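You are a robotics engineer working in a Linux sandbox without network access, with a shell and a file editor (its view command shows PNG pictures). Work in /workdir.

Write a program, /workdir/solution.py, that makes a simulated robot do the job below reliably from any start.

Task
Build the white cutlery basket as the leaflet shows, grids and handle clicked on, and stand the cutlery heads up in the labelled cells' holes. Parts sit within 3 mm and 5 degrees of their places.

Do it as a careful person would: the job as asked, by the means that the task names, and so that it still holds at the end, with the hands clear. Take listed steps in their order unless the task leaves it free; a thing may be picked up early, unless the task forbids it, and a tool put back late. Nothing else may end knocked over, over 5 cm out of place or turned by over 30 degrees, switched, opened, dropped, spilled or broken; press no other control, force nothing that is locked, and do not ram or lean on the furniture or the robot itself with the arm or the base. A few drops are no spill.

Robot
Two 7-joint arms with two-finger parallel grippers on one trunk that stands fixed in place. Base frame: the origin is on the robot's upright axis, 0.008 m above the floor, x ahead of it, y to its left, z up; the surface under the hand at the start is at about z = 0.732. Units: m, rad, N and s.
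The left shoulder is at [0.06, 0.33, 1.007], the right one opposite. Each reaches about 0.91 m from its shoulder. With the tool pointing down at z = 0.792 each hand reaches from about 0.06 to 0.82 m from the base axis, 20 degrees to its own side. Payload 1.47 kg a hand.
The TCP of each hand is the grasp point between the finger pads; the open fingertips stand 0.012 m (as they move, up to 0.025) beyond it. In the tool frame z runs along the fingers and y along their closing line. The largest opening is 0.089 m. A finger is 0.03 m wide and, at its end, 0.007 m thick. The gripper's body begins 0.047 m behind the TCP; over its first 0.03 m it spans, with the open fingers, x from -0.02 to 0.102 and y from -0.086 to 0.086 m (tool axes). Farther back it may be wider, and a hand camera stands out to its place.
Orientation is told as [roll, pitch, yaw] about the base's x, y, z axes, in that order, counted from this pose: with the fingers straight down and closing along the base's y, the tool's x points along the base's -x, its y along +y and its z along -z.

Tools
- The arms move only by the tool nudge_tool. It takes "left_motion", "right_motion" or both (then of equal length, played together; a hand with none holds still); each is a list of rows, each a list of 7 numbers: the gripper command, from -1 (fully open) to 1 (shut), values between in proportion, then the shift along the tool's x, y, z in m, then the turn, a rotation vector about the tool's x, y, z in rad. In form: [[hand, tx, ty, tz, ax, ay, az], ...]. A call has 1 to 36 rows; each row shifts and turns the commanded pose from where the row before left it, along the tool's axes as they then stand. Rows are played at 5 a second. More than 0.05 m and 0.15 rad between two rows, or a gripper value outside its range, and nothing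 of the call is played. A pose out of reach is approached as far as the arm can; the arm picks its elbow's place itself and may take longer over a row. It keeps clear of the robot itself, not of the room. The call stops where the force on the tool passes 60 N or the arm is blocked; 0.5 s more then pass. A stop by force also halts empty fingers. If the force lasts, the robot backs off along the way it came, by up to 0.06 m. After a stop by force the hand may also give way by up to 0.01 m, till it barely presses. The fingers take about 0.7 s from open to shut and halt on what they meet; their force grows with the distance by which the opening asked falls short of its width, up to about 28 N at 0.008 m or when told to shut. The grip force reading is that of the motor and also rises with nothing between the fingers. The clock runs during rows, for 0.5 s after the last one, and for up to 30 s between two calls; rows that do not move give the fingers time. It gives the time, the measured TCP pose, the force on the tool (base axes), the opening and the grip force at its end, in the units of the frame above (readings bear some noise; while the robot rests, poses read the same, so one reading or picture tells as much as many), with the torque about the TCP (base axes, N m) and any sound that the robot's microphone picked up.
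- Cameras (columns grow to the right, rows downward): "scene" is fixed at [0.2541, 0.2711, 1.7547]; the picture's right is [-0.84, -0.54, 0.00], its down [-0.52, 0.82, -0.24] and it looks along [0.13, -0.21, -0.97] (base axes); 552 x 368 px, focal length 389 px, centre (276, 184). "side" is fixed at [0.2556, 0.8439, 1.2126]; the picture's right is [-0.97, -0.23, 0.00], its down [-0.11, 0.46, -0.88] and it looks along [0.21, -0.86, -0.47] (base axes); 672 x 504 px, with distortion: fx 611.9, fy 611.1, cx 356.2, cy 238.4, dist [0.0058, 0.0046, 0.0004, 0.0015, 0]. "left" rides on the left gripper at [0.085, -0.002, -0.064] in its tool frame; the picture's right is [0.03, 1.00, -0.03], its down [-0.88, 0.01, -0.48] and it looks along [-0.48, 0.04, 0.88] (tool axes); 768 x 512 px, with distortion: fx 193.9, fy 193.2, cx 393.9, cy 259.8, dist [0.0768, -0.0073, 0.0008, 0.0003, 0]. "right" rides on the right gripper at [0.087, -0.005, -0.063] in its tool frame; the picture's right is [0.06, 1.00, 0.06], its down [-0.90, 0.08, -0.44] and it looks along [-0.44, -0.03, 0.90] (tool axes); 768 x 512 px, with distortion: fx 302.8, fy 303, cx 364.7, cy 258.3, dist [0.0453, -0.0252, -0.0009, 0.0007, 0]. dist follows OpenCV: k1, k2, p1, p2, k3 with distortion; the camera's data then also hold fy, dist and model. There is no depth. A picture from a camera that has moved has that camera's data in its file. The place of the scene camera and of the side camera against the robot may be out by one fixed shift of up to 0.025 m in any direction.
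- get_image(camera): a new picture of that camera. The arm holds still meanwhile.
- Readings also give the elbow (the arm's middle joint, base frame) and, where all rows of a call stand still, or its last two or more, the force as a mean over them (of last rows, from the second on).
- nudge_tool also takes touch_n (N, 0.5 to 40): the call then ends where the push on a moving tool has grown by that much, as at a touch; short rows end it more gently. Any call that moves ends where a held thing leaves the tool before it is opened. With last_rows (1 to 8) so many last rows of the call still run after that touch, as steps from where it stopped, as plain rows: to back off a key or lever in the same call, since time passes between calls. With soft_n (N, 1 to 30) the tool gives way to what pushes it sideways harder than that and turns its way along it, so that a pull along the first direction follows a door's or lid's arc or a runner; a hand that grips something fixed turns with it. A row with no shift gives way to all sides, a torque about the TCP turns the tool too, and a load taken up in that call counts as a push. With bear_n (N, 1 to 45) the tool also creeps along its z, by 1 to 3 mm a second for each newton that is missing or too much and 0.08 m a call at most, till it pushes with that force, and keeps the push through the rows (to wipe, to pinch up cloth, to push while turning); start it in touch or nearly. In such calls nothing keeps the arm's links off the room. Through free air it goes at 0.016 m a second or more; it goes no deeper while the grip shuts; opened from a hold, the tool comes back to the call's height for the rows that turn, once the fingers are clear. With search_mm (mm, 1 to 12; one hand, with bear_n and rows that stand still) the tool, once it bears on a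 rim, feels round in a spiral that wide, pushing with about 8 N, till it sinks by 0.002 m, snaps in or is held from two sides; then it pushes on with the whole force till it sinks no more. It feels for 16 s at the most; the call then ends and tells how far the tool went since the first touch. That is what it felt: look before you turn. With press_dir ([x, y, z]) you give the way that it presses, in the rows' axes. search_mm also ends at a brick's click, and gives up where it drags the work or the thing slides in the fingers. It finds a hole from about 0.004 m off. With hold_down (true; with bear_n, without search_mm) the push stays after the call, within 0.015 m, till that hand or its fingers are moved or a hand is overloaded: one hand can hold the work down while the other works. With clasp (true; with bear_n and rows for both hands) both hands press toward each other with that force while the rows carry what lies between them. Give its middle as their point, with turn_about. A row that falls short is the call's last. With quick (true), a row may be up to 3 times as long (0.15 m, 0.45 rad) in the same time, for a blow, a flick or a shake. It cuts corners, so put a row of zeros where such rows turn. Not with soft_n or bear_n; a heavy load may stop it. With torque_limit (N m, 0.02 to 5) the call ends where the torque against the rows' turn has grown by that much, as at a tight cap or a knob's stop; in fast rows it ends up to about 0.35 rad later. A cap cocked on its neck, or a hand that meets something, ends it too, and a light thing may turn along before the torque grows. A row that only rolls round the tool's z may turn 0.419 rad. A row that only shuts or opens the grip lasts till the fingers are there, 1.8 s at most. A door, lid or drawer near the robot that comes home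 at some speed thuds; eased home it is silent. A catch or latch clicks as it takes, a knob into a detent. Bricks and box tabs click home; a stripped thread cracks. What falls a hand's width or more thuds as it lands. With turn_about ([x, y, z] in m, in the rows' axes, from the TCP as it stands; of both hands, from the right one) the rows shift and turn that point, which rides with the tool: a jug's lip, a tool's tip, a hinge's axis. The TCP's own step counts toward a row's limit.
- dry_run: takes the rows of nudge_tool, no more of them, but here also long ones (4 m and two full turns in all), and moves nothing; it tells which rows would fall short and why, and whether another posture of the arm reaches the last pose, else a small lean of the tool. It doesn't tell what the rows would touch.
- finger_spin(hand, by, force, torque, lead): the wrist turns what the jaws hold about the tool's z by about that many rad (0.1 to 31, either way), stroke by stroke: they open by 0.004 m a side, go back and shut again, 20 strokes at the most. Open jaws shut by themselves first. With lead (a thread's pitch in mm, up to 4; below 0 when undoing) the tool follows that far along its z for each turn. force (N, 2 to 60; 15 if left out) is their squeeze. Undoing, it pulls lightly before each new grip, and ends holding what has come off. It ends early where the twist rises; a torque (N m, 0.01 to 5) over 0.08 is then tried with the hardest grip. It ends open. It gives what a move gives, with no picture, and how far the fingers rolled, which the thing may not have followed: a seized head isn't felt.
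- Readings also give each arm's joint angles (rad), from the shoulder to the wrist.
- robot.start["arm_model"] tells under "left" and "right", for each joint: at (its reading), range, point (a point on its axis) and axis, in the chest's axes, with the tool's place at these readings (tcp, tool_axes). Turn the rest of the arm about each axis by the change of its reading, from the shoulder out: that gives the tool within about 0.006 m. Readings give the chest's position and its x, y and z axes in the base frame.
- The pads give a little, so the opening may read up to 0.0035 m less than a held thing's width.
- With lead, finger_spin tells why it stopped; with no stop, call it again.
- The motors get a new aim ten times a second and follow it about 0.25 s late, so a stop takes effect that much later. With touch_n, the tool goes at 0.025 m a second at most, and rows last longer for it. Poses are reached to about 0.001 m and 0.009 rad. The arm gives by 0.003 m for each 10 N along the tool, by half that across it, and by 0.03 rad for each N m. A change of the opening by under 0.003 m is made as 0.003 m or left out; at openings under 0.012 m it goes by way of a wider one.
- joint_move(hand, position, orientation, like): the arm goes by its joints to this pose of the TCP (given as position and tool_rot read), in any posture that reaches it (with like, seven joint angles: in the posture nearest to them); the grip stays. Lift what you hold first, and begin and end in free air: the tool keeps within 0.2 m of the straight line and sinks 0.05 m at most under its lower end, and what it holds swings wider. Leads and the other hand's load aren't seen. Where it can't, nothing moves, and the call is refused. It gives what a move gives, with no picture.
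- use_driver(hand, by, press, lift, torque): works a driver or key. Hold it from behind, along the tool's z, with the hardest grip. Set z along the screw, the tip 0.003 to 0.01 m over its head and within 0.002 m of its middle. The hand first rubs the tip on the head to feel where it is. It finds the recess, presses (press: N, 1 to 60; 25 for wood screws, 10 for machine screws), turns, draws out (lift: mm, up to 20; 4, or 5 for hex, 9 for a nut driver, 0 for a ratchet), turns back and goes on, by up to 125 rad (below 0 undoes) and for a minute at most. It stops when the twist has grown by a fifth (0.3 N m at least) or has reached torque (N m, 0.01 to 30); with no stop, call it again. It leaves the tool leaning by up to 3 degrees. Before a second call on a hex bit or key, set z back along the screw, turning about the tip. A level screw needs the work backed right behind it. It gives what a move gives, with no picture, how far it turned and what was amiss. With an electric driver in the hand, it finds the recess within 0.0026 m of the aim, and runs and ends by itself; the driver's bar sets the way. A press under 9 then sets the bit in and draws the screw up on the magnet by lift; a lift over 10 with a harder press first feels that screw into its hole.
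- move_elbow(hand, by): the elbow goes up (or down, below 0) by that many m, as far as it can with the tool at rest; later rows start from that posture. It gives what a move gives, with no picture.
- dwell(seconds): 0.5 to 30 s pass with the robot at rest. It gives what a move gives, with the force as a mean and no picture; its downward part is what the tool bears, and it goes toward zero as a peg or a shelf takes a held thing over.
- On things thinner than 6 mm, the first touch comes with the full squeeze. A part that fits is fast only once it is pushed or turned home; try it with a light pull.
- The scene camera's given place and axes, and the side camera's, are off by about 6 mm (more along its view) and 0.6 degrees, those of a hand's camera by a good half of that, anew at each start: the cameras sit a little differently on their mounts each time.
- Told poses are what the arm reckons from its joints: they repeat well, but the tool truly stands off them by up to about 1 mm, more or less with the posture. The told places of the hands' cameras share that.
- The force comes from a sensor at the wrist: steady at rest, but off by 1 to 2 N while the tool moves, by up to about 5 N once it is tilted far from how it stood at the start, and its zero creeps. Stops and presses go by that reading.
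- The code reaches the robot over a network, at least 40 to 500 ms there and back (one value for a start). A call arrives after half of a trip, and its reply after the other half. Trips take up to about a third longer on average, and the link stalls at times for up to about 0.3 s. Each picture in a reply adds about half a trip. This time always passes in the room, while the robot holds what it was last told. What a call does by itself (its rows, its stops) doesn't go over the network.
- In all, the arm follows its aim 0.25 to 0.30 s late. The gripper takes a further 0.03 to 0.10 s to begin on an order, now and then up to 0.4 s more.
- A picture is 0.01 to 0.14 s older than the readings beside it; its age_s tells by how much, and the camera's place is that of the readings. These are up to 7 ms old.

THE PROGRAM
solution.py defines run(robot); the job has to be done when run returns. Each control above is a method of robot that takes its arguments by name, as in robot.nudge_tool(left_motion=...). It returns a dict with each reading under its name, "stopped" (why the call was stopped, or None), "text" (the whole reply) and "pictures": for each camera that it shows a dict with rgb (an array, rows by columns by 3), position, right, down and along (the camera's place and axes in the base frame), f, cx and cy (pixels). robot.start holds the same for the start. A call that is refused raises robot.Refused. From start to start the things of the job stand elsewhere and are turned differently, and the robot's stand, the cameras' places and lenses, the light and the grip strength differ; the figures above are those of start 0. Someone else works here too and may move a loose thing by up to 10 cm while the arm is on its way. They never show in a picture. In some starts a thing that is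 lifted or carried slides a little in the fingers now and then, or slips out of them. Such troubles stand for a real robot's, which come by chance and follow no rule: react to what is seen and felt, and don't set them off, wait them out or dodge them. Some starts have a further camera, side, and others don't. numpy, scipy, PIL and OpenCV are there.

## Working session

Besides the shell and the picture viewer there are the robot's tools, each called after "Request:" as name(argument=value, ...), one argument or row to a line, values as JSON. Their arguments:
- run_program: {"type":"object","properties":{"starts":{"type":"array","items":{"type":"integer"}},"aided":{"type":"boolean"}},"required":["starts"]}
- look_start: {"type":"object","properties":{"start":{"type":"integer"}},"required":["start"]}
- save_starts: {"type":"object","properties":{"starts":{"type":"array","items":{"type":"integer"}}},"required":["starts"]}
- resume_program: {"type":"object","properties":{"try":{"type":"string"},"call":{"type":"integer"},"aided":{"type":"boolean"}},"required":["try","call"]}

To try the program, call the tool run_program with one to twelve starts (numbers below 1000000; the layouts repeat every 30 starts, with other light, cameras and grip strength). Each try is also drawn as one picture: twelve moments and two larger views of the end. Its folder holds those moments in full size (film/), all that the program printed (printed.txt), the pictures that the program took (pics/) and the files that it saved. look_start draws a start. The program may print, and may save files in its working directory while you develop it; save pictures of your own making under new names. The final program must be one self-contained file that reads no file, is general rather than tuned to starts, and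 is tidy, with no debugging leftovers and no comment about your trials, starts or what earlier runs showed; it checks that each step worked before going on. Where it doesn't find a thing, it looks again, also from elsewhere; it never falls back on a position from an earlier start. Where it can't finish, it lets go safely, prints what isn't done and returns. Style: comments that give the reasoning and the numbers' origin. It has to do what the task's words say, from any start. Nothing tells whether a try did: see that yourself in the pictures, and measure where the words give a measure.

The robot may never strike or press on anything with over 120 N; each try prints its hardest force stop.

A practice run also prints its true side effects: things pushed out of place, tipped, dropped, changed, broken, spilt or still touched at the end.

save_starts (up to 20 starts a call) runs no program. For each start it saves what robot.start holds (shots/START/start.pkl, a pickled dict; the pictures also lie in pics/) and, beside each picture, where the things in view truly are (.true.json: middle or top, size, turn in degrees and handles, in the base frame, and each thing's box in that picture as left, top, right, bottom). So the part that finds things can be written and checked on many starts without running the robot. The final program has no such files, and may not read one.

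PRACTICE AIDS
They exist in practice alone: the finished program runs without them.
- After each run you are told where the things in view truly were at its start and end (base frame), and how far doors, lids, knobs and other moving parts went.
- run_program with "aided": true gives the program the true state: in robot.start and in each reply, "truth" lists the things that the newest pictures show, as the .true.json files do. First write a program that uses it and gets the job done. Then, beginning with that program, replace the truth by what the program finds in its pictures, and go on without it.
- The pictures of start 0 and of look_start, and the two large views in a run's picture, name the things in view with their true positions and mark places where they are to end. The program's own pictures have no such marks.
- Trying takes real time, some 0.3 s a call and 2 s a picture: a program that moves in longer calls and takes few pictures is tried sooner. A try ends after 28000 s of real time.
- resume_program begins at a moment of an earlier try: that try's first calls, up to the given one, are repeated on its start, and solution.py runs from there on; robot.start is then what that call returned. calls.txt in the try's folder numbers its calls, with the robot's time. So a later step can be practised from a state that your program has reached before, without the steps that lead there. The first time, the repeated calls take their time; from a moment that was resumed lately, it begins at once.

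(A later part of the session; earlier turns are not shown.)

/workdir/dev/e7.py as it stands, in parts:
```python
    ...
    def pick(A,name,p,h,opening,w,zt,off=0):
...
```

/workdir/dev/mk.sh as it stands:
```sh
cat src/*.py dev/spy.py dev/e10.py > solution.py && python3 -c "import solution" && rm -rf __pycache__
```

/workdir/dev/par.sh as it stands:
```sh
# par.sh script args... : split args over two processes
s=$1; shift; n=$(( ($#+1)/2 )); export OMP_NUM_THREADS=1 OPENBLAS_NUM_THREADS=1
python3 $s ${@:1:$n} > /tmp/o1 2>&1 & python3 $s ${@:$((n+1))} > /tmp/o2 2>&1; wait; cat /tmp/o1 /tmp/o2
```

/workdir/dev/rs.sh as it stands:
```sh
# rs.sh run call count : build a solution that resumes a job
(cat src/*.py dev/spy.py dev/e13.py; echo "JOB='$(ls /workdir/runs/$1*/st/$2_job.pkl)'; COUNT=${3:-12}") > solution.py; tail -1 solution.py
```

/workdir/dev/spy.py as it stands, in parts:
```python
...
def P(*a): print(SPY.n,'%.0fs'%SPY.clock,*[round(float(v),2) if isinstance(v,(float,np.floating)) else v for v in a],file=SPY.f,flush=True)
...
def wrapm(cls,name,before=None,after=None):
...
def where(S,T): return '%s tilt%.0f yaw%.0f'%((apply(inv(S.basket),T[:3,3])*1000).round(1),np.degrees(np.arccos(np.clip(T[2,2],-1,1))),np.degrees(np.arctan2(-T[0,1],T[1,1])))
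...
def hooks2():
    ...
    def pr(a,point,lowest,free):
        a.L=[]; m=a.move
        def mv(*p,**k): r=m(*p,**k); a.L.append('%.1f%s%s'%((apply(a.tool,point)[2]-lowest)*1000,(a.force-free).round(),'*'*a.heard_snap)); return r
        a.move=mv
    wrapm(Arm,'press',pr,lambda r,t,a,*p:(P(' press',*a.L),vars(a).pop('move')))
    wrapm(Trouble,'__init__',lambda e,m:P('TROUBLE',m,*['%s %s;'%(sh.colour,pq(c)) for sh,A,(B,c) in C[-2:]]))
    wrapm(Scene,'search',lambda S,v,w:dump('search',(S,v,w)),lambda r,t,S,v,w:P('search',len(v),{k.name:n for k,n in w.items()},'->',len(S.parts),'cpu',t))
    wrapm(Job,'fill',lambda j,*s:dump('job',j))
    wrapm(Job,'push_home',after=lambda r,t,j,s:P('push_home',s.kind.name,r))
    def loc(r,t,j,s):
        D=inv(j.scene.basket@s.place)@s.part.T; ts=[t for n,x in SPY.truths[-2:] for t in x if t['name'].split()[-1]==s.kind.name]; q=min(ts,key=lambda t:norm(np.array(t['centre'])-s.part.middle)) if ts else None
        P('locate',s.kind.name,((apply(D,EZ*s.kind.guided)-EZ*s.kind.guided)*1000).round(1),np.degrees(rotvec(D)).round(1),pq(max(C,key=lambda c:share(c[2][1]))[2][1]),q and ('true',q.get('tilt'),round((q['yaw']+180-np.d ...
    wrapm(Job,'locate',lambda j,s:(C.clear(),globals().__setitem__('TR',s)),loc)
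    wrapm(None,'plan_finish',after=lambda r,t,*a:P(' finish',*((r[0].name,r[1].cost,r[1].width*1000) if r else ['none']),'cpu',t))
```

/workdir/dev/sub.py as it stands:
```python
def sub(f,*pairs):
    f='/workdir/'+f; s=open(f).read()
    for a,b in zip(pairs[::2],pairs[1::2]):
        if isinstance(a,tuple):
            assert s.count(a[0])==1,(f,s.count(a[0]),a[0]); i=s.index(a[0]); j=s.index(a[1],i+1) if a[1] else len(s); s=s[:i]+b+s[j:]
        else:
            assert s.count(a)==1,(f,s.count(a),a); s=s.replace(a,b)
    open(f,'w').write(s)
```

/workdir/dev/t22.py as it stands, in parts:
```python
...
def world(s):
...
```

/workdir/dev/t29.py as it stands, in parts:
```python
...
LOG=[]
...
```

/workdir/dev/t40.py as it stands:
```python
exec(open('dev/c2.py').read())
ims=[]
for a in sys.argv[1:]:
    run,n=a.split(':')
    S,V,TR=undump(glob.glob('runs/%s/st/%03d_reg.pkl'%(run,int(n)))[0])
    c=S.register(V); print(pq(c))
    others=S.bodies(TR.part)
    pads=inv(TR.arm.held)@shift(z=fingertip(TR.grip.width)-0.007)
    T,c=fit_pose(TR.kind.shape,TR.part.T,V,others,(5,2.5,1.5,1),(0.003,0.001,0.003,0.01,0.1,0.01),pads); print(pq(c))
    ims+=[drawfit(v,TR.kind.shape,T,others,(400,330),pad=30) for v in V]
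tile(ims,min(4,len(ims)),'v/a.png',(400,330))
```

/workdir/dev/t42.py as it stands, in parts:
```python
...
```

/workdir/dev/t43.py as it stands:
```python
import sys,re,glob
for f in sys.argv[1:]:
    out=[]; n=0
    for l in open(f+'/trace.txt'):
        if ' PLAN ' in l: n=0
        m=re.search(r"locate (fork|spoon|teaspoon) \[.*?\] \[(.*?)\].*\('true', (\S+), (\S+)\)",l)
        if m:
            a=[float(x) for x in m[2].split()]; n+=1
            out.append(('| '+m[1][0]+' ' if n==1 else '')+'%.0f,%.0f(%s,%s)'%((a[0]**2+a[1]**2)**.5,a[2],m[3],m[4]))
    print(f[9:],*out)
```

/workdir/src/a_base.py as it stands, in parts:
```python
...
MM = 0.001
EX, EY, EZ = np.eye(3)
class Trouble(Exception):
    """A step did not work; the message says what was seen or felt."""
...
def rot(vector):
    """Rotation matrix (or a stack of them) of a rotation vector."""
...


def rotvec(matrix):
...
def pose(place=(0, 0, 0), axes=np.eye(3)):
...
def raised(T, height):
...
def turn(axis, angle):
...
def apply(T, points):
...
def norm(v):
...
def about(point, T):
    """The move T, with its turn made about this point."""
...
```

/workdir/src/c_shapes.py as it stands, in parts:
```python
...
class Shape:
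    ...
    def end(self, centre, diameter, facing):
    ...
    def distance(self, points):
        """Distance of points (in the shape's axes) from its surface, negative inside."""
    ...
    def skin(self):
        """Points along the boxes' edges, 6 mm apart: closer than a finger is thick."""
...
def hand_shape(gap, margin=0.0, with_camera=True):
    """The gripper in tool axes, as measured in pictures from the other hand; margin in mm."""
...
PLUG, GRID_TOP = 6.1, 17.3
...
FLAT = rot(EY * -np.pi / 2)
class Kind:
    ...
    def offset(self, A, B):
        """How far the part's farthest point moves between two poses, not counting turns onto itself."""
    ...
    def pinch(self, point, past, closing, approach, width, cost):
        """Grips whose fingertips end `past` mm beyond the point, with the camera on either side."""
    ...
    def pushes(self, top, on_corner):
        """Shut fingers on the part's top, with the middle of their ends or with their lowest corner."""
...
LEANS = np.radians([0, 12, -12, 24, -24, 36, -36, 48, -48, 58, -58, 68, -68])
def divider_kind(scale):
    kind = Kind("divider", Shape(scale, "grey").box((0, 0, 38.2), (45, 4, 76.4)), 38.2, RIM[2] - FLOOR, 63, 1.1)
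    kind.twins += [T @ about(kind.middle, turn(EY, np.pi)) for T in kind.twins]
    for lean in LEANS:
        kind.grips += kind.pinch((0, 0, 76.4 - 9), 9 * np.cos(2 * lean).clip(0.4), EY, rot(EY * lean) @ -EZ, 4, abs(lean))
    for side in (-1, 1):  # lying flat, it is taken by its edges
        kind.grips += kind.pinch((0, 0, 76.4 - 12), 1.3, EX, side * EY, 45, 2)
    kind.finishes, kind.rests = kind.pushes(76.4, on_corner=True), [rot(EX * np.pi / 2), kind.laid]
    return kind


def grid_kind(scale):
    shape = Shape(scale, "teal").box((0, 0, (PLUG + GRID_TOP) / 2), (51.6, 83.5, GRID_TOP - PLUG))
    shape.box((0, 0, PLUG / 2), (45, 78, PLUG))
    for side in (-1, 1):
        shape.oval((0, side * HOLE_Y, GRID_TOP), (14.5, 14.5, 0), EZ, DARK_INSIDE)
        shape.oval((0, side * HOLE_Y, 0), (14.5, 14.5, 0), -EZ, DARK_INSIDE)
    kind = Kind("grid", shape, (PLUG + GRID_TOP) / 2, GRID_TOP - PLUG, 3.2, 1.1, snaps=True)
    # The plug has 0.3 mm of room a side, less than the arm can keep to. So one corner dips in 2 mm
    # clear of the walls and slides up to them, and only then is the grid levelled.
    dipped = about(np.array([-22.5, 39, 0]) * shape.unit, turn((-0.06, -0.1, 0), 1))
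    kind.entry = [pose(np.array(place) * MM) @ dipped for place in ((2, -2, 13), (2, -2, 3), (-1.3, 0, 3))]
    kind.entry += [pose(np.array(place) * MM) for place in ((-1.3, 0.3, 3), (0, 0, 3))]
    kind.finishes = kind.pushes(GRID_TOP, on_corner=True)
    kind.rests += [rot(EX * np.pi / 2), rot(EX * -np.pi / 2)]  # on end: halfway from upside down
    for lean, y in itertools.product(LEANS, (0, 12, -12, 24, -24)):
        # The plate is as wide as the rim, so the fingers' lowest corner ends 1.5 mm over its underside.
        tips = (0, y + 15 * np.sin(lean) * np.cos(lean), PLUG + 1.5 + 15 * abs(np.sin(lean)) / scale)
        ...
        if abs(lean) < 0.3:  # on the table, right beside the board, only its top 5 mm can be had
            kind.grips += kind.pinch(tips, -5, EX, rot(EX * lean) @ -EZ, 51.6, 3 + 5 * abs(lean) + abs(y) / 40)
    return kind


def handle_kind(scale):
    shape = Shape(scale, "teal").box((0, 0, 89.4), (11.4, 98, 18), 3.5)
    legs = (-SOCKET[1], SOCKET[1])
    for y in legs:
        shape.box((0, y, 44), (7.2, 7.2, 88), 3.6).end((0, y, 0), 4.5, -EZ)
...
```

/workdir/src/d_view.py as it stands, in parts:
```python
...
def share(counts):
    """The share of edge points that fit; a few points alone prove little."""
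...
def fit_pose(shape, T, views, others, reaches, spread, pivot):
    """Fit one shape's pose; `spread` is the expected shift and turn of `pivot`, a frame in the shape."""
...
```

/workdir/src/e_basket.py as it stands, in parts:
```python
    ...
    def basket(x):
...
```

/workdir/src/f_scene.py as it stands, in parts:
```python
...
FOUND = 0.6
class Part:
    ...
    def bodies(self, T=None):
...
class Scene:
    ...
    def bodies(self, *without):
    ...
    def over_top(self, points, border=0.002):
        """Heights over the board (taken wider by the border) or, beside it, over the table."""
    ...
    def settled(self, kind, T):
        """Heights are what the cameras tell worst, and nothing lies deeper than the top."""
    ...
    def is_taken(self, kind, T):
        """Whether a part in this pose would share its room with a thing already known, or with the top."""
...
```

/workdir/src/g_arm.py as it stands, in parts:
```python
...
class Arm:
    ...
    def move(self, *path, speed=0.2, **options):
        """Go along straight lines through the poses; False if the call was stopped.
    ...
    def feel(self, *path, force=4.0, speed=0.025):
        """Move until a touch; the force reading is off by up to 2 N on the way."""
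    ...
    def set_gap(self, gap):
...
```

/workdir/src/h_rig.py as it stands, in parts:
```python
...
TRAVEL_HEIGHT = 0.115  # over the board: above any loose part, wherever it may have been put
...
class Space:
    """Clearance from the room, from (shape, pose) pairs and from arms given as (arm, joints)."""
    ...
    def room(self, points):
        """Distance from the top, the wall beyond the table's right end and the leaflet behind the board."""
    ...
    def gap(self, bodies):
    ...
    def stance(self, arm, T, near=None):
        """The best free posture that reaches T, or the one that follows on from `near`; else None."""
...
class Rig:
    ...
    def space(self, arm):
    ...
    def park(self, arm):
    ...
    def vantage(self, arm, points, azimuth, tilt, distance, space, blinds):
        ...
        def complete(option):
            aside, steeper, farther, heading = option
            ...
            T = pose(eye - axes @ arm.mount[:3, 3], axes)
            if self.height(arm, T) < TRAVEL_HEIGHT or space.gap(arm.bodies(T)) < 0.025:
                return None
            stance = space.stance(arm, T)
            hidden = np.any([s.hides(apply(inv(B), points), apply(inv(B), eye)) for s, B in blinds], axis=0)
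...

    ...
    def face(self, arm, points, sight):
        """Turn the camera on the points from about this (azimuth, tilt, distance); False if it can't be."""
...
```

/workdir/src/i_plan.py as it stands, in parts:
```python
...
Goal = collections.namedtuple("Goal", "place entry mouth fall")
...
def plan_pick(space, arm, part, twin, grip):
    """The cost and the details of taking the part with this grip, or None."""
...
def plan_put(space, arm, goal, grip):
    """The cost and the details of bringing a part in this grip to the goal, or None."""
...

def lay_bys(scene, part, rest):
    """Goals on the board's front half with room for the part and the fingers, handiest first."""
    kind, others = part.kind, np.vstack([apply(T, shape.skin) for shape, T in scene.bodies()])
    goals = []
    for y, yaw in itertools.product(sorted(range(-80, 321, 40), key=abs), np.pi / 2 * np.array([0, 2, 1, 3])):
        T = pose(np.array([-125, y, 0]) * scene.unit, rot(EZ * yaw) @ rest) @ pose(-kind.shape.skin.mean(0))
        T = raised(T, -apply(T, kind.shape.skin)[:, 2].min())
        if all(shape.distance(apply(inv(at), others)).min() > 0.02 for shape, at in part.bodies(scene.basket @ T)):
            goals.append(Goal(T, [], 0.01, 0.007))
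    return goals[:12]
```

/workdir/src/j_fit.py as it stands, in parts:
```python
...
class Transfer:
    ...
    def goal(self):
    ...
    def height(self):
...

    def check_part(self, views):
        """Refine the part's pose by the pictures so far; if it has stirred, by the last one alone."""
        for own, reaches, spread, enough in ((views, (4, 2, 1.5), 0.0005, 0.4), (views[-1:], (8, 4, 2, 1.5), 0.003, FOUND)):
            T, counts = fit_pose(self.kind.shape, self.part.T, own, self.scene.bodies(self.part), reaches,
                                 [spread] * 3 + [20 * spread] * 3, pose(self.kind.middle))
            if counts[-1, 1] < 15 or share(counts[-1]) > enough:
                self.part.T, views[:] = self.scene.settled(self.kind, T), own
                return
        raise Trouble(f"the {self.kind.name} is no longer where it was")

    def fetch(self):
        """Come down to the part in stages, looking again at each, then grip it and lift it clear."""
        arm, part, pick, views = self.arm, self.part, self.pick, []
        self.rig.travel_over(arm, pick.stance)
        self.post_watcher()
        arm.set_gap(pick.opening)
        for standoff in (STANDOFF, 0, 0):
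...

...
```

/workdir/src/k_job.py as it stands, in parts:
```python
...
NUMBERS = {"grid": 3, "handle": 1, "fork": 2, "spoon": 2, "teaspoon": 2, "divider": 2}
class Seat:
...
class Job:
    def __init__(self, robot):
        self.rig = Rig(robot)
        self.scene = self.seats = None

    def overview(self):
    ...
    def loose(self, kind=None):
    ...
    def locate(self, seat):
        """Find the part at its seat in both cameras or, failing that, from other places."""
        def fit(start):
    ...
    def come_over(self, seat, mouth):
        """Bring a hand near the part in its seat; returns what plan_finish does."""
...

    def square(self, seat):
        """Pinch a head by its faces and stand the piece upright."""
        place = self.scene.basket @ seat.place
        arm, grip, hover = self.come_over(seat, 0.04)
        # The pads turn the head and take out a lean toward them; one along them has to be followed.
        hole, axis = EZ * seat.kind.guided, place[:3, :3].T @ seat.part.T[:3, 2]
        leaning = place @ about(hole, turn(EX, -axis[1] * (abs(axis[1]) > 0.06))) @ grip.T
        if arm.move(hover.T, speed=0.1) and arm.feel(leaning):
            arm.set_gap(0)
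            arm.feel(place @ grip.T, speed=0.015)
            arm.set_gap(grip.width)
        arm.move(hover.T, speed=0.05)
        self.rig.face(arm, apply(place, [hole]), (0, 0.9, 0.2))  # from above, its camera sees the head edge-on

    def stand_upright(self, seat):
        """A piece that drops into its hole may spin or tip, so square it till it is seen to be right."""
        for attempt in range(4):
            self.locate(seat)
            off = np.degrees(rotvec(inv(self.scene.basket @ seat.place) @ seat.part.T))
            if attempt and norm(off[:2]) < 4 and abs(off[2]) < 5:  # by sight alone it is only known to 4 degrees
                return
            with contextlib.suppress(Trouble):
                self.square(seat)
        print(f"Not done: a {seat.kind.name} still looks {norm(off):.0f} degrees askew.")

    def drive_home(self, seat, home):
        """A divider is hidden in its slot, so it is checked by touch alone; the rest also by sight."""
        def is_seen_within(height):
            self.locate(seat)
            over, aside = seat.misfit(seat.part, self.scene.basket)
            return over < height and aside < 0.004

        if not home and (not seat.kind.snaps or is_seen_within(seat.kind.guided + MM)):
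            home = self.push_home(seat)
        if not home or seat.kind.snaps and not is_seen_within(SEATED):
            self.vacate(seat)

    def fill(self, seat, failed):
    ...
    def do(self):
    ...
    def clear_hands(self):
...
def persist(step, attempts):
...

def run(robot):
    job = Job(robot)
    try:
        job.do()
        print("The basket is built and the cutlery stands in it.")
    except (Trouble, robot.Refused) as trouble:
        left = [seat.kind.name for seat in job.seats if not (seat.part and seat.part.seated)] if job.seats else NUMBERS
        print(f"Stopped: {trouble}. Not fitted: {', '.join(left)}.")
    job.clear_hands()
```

```bash
cd /workdir && PYTHONPATH=dev python3 - <<'E'
from sub import sub
sub('src/j_fit.py',('    def check_part','    def fetch'),'''    def check_part(self, views):
        """Refine the part's pose by the pictures so far; if it has stirred, by the last one alone.

        Pictures from along the hand's way tell little about height and tilt, so those are kept.
        """
        level = inv(self.part.T) @ pose(self.part.middle)
        for own, reaches, slide, enough in ((views, (4, 2, 1.5), MM, 0.4), (views[-1:], (8, 4, 2, 1.5), 0.003, FOUND)):
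            T, counts = fit_pose(self.kind.shape, self.part.T, own, self.scene.bodies(self.part), reaches,
                                 (slide, slide, 0.0001, 0.001, 0.001, 20 * slide), level)
            if counts[-1, 1] < 15 or share(counts[-1]) > enough:
                self.part.T, views[:] = self.scene.settled(self.kind, T), own
                return
        raise Trouble(f"the {self.kind.name} is no longer where it was")

''')
sub('src/h_rig.py','''            if self.height(arm, T) < TRAVEL_HEIGHT or space.gap(arm.bodies(T)) < 0.025:
                return None
''','''            if apply(T, -0.3 * EZ)[0] < 0.18:  # the robot keeps the wrist away from its mast and shoulders
                return None
            if self.height(arm, T) < TRAVEL_HEIGHT or space.gap(arm.bodies(T)) < 0.025:
                return None
''')
sub('src/c_shapes.py',('    for side in (-1, 1):  # lying flat, it is taken','    kind.finishes, kind.rests = kind.pushes(76.4'),
'''    # Lying flat, it is taken by two edges, with the fingers' lowest corner 0.7 mm over the top.
    for (closing, width, z, cost), down, lean in itertools.product(
            ((EX, 45, 64, 2), (EX, 45, 42, 2.5), (EZ, 76.4, 38.2, 3)), (EY, -EY), LEANS[:9]):
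        approach, along = (rot(closing * lean) @ way for way in (down, np.cross(down, closing) * np.sign(lean)))
        kind.grips += kind.pinch(EZ * z + 1.3 * down - 15 / scale * along, 0, closing, approach, width, cost + 2 * abs(lean))
''')
sub('src/k_job.py',('    def square','    def drive_home'),'''    def square(self, seat):
        """Pinch a head by its faces and stand the piece upright; True if the pads lay flat on it."""
        place, flat = self.scene.basket @ seat.place, False
        arm, grip, hover = self.come_over(seat, 0.04)
        # The pads turn the head and take out a lean toward them; one along them has to be followed.
        hole, axis = EZ * seat.kind.guided, place[:3, :3].T @ seat.part.T[:3, 2]
        leaning = place @ about(hole, turn(EX, -axis[1] * (abs(axis[1]) > 0.06))) @ grip.T
        if arm.move(hover.T, speed=0.1) and arm.feel(leaning):
            arm.set_gap(0)
            flat = arm.feel(place @ grip.T, speed=0.015) and 0.0003 < arm.gap < 0.006
            arm.set_gap(grip.width)
        arm.move(hover.T, speed=0.05)
        self.rig.face(arm, apply(place, [hole]), (0, 0.9, 0.2))  # from above, its camera sees the head edge-on
        return flat

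    def stand_upright(self, seat):
        """A piece that drops into its hole may spin or tip, so square it till it is seen to be right.

        The cameras tell a head's turn to 4 degrees at best; flat pads set it to within 1 degree.
        """
        def is_upright(turned):
            self.locate(seat)
            off = np.degrees(rotvec(inv(self.scene.basket @ seat.place) @ seat.part.T))
            return norm(off[:2]) < 4 and abs(off[2]) < turned

        self.locate(seat)
        for _ in range(4):
            flat = False
            with contextlib.suppress(Trouble):
                flat = self.square(seat)
            if is_upright(20 if flat else 5):
                return
        self.flaws.append(f"a {seat.kind.name} stands askew in its hole")

''','        self.scene = self.seats = None\n','        self.scene, self.seats, self.flaws = None, [], []\n',
('def run(robot):',None),'''def run(robot):
    job = Job(robot)
    try:
        job.do()
    except (Trouble, robot.Refused) as trouble:
        left = [seat.kind.name for seat in job.seats if not (seat.part and seat.part.seated)] or NUMBERS
        job.flaws.append(f"{trouble}; not fitted: {', '.join(left)}")
    job.clear_hands()
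    print(f"Not done: {'; '.join(job.flaws)}." if job.flaws else "The basket is built and the cutlery stands in it.")
''')
sub('dev/spy.py',"    wrapm(Job,'push_home'","    wrapm(Job,'square',after=lambda r,t,j,s:P('square',r,GAPS[-1:]))\n    wrapm(Arm,'set_gap',after=lambda r,t,a,g:g==0 and GAPS.append(round(a.gap*1000,1)))\n    wrapm(Job,'push_home'","PICS={}","PICS={}; GAPS=[]")
E
cat > dev/t47.py <<'E'
# offline drop stress: args layouts; env K=kind index
W2=1; exec(open('dev/t29.py').read())
K=int(os.environ['K']); NT=int(os.environ.get('NT',4))
for s in map(int,sys.argv[1:]):
  rng=np.random.default_rng(s); res=[]
  for trial in range(NT):
    rig,S,seats=world(s); j=Job.__new__(Job); j.flaws=[]; j.rig,j.scene,j.seats=rig,S,[Seat(k,p) for k,p in seats]; LOG.clear(); N=[0]; t0=time.time()
    j.find_parts=lambda k:None; kind=S.kinds[K]
    for a in rig.arms: rig.park(a)
    idx=max(i for i,x in enumerate(j.seats) if x.kind is kind)
    for seat in j.seats[:idx]:
        L=j.loose(seat.kind)
        if L and not (seat.kind is kind and len(L)==1): seat.part=L[0]; seat.part.T,seat.part.seated=S.basket@seat.place,True
    part=j.loose(kind)[0]; a,b=part.middle,(S.basket@j.seats[idx].place)[:3,3]; others=np.vstack([apply(T,sh.skin) for sh,T in S.bodies(part)])
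    rests={0:[rot(EX*np.pi/2)],1:[np.eye(3),rot(EX*np.pi),rot(EX*np.pi),rot(EY*np.pi/2)],2:[FLAT]}.get(K,[FLAT,FLAT@rot(EZ*np.pi)]); ri=rng.integers(len(rests))
    while True:
        p=a+rng.uniform()*(b-a)+rng.normal(0,0.07,3); T=pose(p,rot(EZ*rng.uniform(0,6.28))@rests[ri])@pose(-kind.middle)
        sk=np.vstack([apply(T,sh.skin) for sh,_ in part.bodies(T)]); top=sk[:,2]-S.over_top(sk); 
        if np.ptp(top)>0.001: continue
        T=raised(T,-S.over_top(sk).min())
        if all(sh.distance(apply(inv(T),others)).min()>0.002 for sh,_ in part.bodies(T)) and not S.is_taken(kind,T) and abs(apply(inv(S.basket),p)[0]+0.04)<0.18 and Space(S,[]).room(apply(T,kind.shape.skin)).min()>-0.001: break
    part.T=T; w=(apply(inv(S.basket),part.middle)*1000).round().astype(int)[:2]
    try: j.fill(j.seats[idx],[]); res.append('ok%d'%LOG.count('(lay)'))
    except Trouble as e: res.append('FAIL%s r%d yaw%.0f lay%d %s'%(w,ri,np.degrees(np.arctan2(*(inv(S.basket)@T)[1::-1,1 if K==1 else 2])),LOG.count('(lay)'),'' if 'no way to take' in str(e) else str(e)[:22]))
  print(s,'%.2f'%S.basket[0,3],*res,flush=True)
E
time K=0 bash dev/par.sh dev/t47.py $(seq 0 29) | paste - - | column -t -s$'\t'
```

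```text
bash: column: command not found

real	5m2.083s
user	8m59.888s
sys	0m0.899s
```

```bash
cd /workdir && cat /tmp/o1 /tmp/o2 | cut -c1-170
```

```text
0 0.46 ok0 ok0 ok0 ok0
1 0.69 ok0 ok0 FAIL[ 77 -74] r0 yaw64 lay0  ok0
2 0.44 ok0 ok0 FAIL[-61  90] r0 yaw-76 lay0 no free way for the le ok1
3 0.47 ok0 ok0 ok0 ok1
4 0.70 ok1 ok0 ok0 ok0
5 0.69 ok0 ok1 ok0 ok0
6 0.55 ok0 ok0 ok0 ok0
7 0.55 ok0 ok0 ok0 ok0
8 0.46 ok0 ok1 ok1 ok0
9 0.74 FAIL[76 48] r0 yaw-107 lay0  ok0 ok0 ok0
10 0.54 ok0 ok0 FAIL[-73 -28] r0 yaw107 lay0  ok1
11 0.50 ok0 ok0 ok0 ok0
12 0.63 ok0 ok0 ok1 ok0
13 0.66 ok0 ok0 ok0 ok1
14 0.68 ok0 ok0 ok0 ok0
15 0.55 ok0 FAIL[66 52] r0 yaw-86 lay0  ok0 ok0
16 0.55 FAIL[-60  -8] r0 yaw92 lay0  ok0 ok0 ok0
17 0.45 ok0 ok0 ok1 ok0
18 0.62 ok0 ok0 ok0 ok0
19 0.47 ok0 ok0 ok0 ok0
20 0.66 ok0 ok0 FAIL[69  6] r0 yaw94 lay0  ok0
21 0.61 ok0 ok0 ok0 FAIL[ 68 -57] r0 yaw-114 lay0 
22 0.49 ok0 ok0 ok0 ok0
23 0.46 ok1 ok0 ok0 ok0
24 0.62 ok0 ok0 FAIL[72 97] r0 yaw33 lay0 no free way for the le FAIL[ 72 -54] r0 yaw-56 lay0 
25 0.71 FAIL[70 30] r0 yaw65 lay0  ok0 FAIL[ 77 158] r0 yaw-78 lay0  ok0
26 0.64 ok0 ok0 ok0 ok0
27 0.43 ok0 ok1 FAIL[-123  189] r0 yaw21 lay1 no free way for the le ok0
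28 0.51 ok0 ok0 ok0 ok0
29 0.44 ok0 ok1 ok0 ok0
```

```bash
cd /workdir && cat > dev/t48.py <<'E'
import os,sys
src=open('dev/t47.py').read()
src=src.replace("    try: j.fill(","""    if trial!=int(os.environ['TR']): continue
    sp=Space(S,S.bodies(part)); print(w)
    for arm in rig.arms:
      for ti,tw in enumerate(kind.twins[::2]):
        for g in kind.grips:
            T=part.T@tw@g.T
            if T[2,2]<0.15:
                st=sp.stance(arm,T); gp=sp.gap([(hand_shape(g.width),T)])
                if st and gp>-0.002: print(arm.name,ti,'%.0f %.1f'%(g.width*1e3,g.cost),'gap %.1f'%(gp*1e3),bool(plan_pick(sp,arm,part,tw,g)),[sum(bool(plan_put(sp,arm,go,g)) for go in lay_bys(S,part,r)) for r in kind.rests],[len(lay_bys(S,part,r)) for r in kind.rests])
    continue
    try: j.fill(""")
exec(src)
E
K=0 TR=0 python3 dev/t48.py 16 | head -20;  K=0 TR=2 python3 dev/t48.py 10 | head
```

```text
[-60  -8]
left 0 74 3.0 gap 0.7 True [0, 0] [0, 12]
left 0 74 3.0 gap -0.7 False [0, 0] [0, 12]
left 0 74 3.4 gap 0.7 True [0, 0] [0, 12]
left 0 74 3.4 gap 0.7 True [0, 0] [0, 12]
left 0 74 3.4 gap 0.7 True [0, 0] [0, 12]
left 0 74 3.8 gap 0.7 True [0, 0] [0, 12]
left 0 74 3.8 gap 0.7 True [0, 0] [0, 12]
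left 0 74 4.3 gap 0.7 True [0, 0] [0, 12]
left 0 74 4.3 gap 0.7 True [0, 0] [0, 12]
left 0 74 4.7 gap 0.7 True [0, 0] [0, 12]
left 1 74 3.0 gap -0.7 False [0, 0] [0, 12]
left 1 74 3.0 gap 0.7 True [0, 0] [0, 12]
left 1 74 3.4 gap 0.7 True [0, 0] [0, 12]
left 1 74 3.4 gap 0.7 True [0, 0] [0, 12]
left 1 74 3.4 gap 0.7 True [0, 0] [0, 12]
left 1 74 3.8 gap 0.7 True [0, 0] [0, 12]
left 1 74 3.8 gap 0.7 True [0, 0] [0, 12]
left 1 74 4.3 gap 0.7 True [0, 0] [0, 12]
left 1 74 4.3 gap 0.7 True [0, 0] [0, 12]
[-73 -28]
left 0 78 3.0 gap 0.7 True [0, 0] [0, 10]
left 0 78 3.4 gap 0.7 True [0, 0] [0, 10]
left 0 78 3.4 gap 0.7 True [0, 0] [0, 10]
left 0 78 3.4 gap 0.7 True [0, 0] [0, 10]
left 0 78 3.8 gap 0.7 True [0, 0] [0, 10]
left 0 78 3.8 gap 0.7 True [0, 0] [0, 10]
left 0 78 4.3 gap 0.7 True [0, 0] [0, 10]
left 0 78 4.3 gap 0.7 True [0, 0] [0, 10]
left 0 78 4.7 gap 0.7 True [0, 0] [0, 10]
```

```bash
cd /workdir && PYTHONPATH=dev python3 - <<'E'
from sub import sub
sub('src/c_shapes.py','    kind.finishes, kind.rests = kind.pushes(76.4, on_corner=True), [rot(EX * np.pi / 2), kind.laid]\n',
'    kind.finishes = kind.pushes(76.4, on_corner=True)\n    kind.rests = [rot(EX * np.pi / 2), rot(EX * -np.pi / 2), kind.laid]\n')
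sub('src/i_plan.py',('def lay_bys',None),'''def lay_bys(scene, part, rest):
    """Goals on the board's front half with room for the part and the fingers, handiest first."""
    kind, others = part.kind, np.vstack([apply(T, shape.skin) for shape, T in scene.bodies(part)])
    goals = []
    for x, y, quarter in itertools.product((-125, -155), sorted(range(-80, 321, 40), key=abs), (0, 2, 1, 3)):
        T = pose(np.array([x, y, 0]) * scene.unit, rot(EZ * quarter * np.pi / 2) @ rest) @ pose(-kind.shape.skin.mean(0))
        T = raised(T, -apply(T, kind.shape.skin)[:, 2].min())
        room = min(shape.distance(apply(inv(at), others)).min() for shape, at in part.bodies(scene.basket @ T))
        if room > 0.02 and kind.offset(part.T, scene.basket @ T) > 0.03:
            goals.append(Goal(T, [], 0.01, 0.007))
    return goals[:12]
''')
E
(K=0 bash dev/par.sh dev/t47.py 1 2 9 10 15 16 20 21 24 25 27) | cut -c1-150;  (NT=3 K=1 timeout 500 bash dev/par.sh dev/t47.py 0 1 3 5 7 9 10 12 13 17 20 24 27 28) | cut -c1-150
```

```text
1 0.69 ok0 ok0 FAIL[ 77 -74] r0 yaw64 lay0  ok0
2 0.44 ok0 ok0 FAIL[-61  90] r0 yaw-76 lay0 no free way for the le ok1
9 0.74 FAIL[76 48] r0 yaw-107 lay0  ok0 ok0 ok0
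10 0.54 ok0 ok0 ok1 ok1
15 0.55 ok0 FAIL[66 52] r0 yaw-86 lay0  ok0 ok0
16 0.55 ok1 ok0 ok0 ok0
20 0.66 ok0 ok0 FAIL[69  6] r0 yaw94 lay0  ok0
21 0.61 ok0 ok0 ok0 FAIL[ 68 -57] r0 yaw-114 lay0 
24 0.62 ok0 ok0 FAIL[72 97] r0 yaw33 lay0 no free way for the le FAIL[ 72 -54] r0 yaw-56 lay0 
25 0.71 FAIL[70 30] r0 yaw65 lay0  ok0 FAIL[ 77 158] r0 yaw-78 lay0  ok0
27 0.43 ok0 ok1 FAIL[-123  189] r0 yaw21 lay1 no free way for the le ok0
0 0.46 FAIL[68 25] r3 yaw26 lay0  FAIL[ 72 -95] r2 yaw-90 lay0  FAIL[-77 264] r2 yaw-73 lay0 
1 0.69 FAIL[-137  118] r1 yaw-150 lay0  FAIL[-95 -19] r2 yaw-20 lay0  FAIL[-122   22] r2 yaw-135 lay0 
3 0.47 FAIL[-30 300] r3 yaw86 lay0  ok0 ok0
5 0.69 FAIL[-81 130] r2 yaw117 lay0  FAIL[-98   4] r3 yaw-102 lay0  ok0
7 0.55 FAIL[-103  249] r3 yaw-81 lay0  FAIL[-90  70] r2 yaw-32 lay0  FAIL[-78 309] r1 yaw140 lay0 
9 0.74 FAIL[-107  305] r1 yaw-132 lay0  FAIL[ 28 513] r3 yaw1 lay0  FAIL[-62  58] r3 yaw125 lay0 
10 0.54 FAIL[-102  281] r3 yaw143 lay0  FAIL[-130  112] r3 yaw148 lay0  FAIL[-32 268] r1 yaw-167 lay0 
12 0.63 FAIL[-101   60] r2 yaw-93 lay0  FAIL[-144  137] r1 yaw69 lay0  FAIL[-101   11] r3 yaw93 lay0 
13 0.66 FAIL[-151  213] r3 yaw85 lay0  FAIL[-97 212] r3 yaw73 lay0  FAIL[ -77 -105] r2 yaw40 lay0 
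17 0.45 FAIL[72 81] r2 yaw91 lay0  FAIL[-114  190] r3 yaw-122 lay0  FAIL[-94 298] r1 yaw-3 lay0 
20 0.66 FAIL[ 85 126] r3 yaw110 lay0  FAIL[-95  68] r1 yaw125 lay0  FAIL[-85  41] r1 yaw-16 lay0 
24 0.62 FAIL[-103  174] r1 yaw105 lay0  FAIL[ -84 -105] r1 yaw-131 lay0  FAIL[-88 269] r2 yaw-134 lay0 
27 0.43 ok0 FAIL[  5 271] r2 yaw-11 lay1  FAIL[-86 122] r2 yaw-10 lay0 
28 0.51 FAIL[-81  -3] r2 yaw23 lay0  FAIL[ -62 -116] r3 yaw-104 lay0  FAIL[-71  37] r3 yaw-57 lay0 
```

```bash
cd /workdir && PYTHONPATH=dev python3 - <<'E'
from sub import sub
sub('src/c_shapes.py','    kind.rests += [rot(EX * np.pi / 2), rot(EX * -np.pi / 2)]  # on end: halfway from upside down\n','',
'''3 + 5 * abs(lean) + abs(y) / 40)
''','''3 + 5 * abs(lean) + abs(y) / 40)
    # A grid that has fallen on its face or its side is righted in two steps, by way of standing on end.
    kind.rests += [rot(EX * np.pi / 2), rot(EX * -np.pi / 2), rot(EX * np.pi), FLAT, FLAT.T]
    for lean, side in itertools.product(LEANS[:11], (-1, 1)):
        tips = (0, 8 * side, GRID_TOP - 2 - 15 * abs(np.sin(lean)) / scale)
        kind.grips += kind.pinch(tips, 0, EX, rot(EX * lean) @ EZ, 51.6, 4 + abs(lean))
        kind.grips += kind.pinch((13 * side, 0, GRID_TOP / 2), 0, EZ, rot(EZ * lean) @ EX * -side, GRID_TOP, 4 + abs(lean))
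''')
E
(NT=3 K=1 timeout 570 bash dev/par.sh dev/t47.py 0 1 3 5 7 9 10 12 13 17 20 24 27 28) | cut -c1-150
```

```text
0 0.46 ok1 FAIL[ 72 -95] r2 yaw-90 lay0  FAIL[-77 264] r2 yaw-73 lay2 no free way for the le
1 0.69 FAIL[-137  118] r1 yaw-150 lay4 no grid can be taken t FAIL[-95 -19] r2 yaw-20 lay4 no grid can be taken t FAIL[-122   22] r2 yaw-135 lay4 no g
3 0.47 ok1 ok0 ok0
5 0.69 ok1 ok1 ok0
7 0.55 FAIL[-103  249] r3 yaw-81 lay1 no free way for the le ok1 ok1
9 0.74 ok2 ok2 ok2
10 0.54 ok1 ok1 ok1
12 0.63 ok1 ok1 ok1
13 0.66 ok1 ok1 ok1
17 0.45 FAIL[72 81] r2 yaw91 lay0  ok1 ok1
20 0.66 FAIL[ 85 126] r3 yaw110 lay0 no free way for the le ok1 ok1
24 0.62 ok1 ok1 ok1
27 0.43 ok0 FAIL[  5 271] r2 yaw-11 lay2 no free way for the le FAIL[-86 122] r2 yaw-10 lay2 no free way for the le
28 0.51 ok1 ok1 ok1
```

```bash
cd /workdir && python3 - <<'E'
s=open('dev/t47.py').read()
s=s.replace("    try: j.fill(j.seats[idx],[]);","    if 'TR' in os.environ and trial!=int(os.environ['TR']): continue\n    try: persist(functools.partial(j.fill,j.seats[idx],[]),1);")
s=s.replace("K=int(","""if 'TR' in os.environ:
    _pt=plan_transfer
    def plan_transfer(rig,parts,goals,f):
        p=_pt(rig,parts,goals,f); S=rig.scene
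        print(len(goals),*([p.pick.part.kind.name,p.arm.name,'%.1f'%p.grip.cost,where(S,p.pick.part.T),'->',where(S,S.basket@p.put.goal.place),p.pick.stance.joints,p.put.stance.joints] if p else [])); return p
K=int(""",1)
open('dev/t47.py','w').write(s)
E
(K=1 TR=0 python3 dev/t47.py 1 | head -14 & K=1 TR=0 python3 dev/t47.py 7 > /tmp/o3; K=1 TR=2 python3 dev/t47.py 27 >>/tmp/o3; wait; cat /tmp/o3) | cut -c1-230
```

```text
2
12
12 grid left 4.2 [-136.8  118.2   16.8] tilt180 yaw127 -> [-128.7    0.    40.5] tilt90 yaw97 [ 0.53  0.33  0.    2.09 -0.32  0.66 -1.72] [ 0.91  0.59  0.    2.08 -1.97  1.15  2.7 ]
2
12
12 grid right 4.2 [-128.7    0.    40.5] tilt90 yaw97 -> [-128.7  -38.8   40.5] tilt90 yaw97 [ 0.14  0.59  0.68  2.42 -2.48  1.38  2.7 ] [ 0.02  0.53  0.66  2.39 -2.59  1.25  2.7 ]
2
12
12 grid right 4.2 [-128.7  -38.8   40.5] tilt90 yaw97 -> [-128.7    0.    40.5] tilt90 yaw97 [-0.04  0.58  0.76  2.5  -2.58  1.39  2.7 ] [ 0.22  0.55  0.55  2.31 -2.48  1.23  2.7 ]
2
12
12 grid right 4.2 [-128.7    0.    40.5] tilt90 yaw97 -> [-128.7  -38.8   40.5] tilt90 yaw97 [ 0.14  0.59  0.68  2.42 -2.48  1.38  2.7 ] [ 0.02  0.53  0.66  2.39 -2.59  1.25  2.7 ]
1 0.69 FAIL[-137  118] r1 yaw-150 lay4 no grid can be taken t
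2
12
12 grid left 4.2 [-91.9 251.   24.9] tilt90 yaw-175 -> [-120.8    7.4   40.3] tilt90 yaw-4 [ 0.04  0.02  0.21  2.35 -0.27  0.86 -1.04] [ 0.05  0.68  1.08  2.66 -2.22  1.77  2.7 ]
2 grid left 0.6 [-120.8    7.4   40.3] tilt90 yaw-4 -> [  0.  -81.7  72.6] tilt0 yaw-4 [ 1.08  1.27 -0.02  0.73 -0.61  2.13  2.52] [0.58 0.45 0.   1.76 0.52 0.79 1.74]
7 0.55 FAIL[-103  249] r3 yaw-81 lay1 no free way for the le
2
12
12
12 grid left 4.2 [-86.4 121.8  16.8] tilt180 yaw-99 -> [-121.3   -7.4   40.5] tilt90 yaw1 [ 0.72 -0.3  -0.1   2.9  -0.34  0.37 -2.38] [ 1.28  1.09 -0.16  1.15 -0.38  2.18  2.7 ]
2 grid left 0.6 [-121.3   -7.4   40.5] tilt90 yaw1 -> [  0.  -82.   72.9] tilt0 yaw1 [ 1.74  0.67 -1.43  2.85  1.94  1.72 -2.74] [ 0.91  0.61  0.01  1.42 -0.25  1.46 -0.56]
27 0.43 FAIL[-86 122] r2 yaw-10 lay2 no free way for the le
```

```bash
cd /workdir
bash dev/mk.sh; bash dev/par.sh dev/t29.py 2 9 25 27 | cut -c1-200
```

```text
2 0.44 dL0.0 dL0.0 gL0.3 gL0.3 gL0.6 hL0.0 fR0.1h39 fR0.1h39 sR0.0h43 sR0.0h43 tR0.1h39 tR0.0h39 [52] 36s
9 0.74 dL0.2 dL0.4 gL0.0 gL0.6 gL0.9 hL0.8 fR0.0h39 fR0.0h39 sR0.0h39 sR0.0h39 tR4.0h7 <no hand can get at the teaspoon in its place> tR4.0h7 <no hand can get at the teaspoon in its place> [49] 60s
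25 0.71 dL0.2 dL0.2 gL0.0 gL0.3 hL3.0 (lay) gL0.9 hL3.0h5 fR0.1h39 fR0.0h39 sR0.0h39 sR0.0h39 tR0.1h39 tR0.0h41 [55] 45s
27 0.43 dL0.0 dL0.0 gL0.0 gL0.0 gL0.9 hL0.0 fR0.0h37 fR0.1h39 sR0.0h45 sR1.2h35 tR0.0h45 JUMP[ 2.61  0.06 -1.12  2.75 -1.63  1.49 -0.36] tR0.0h45 [47] 45s
```

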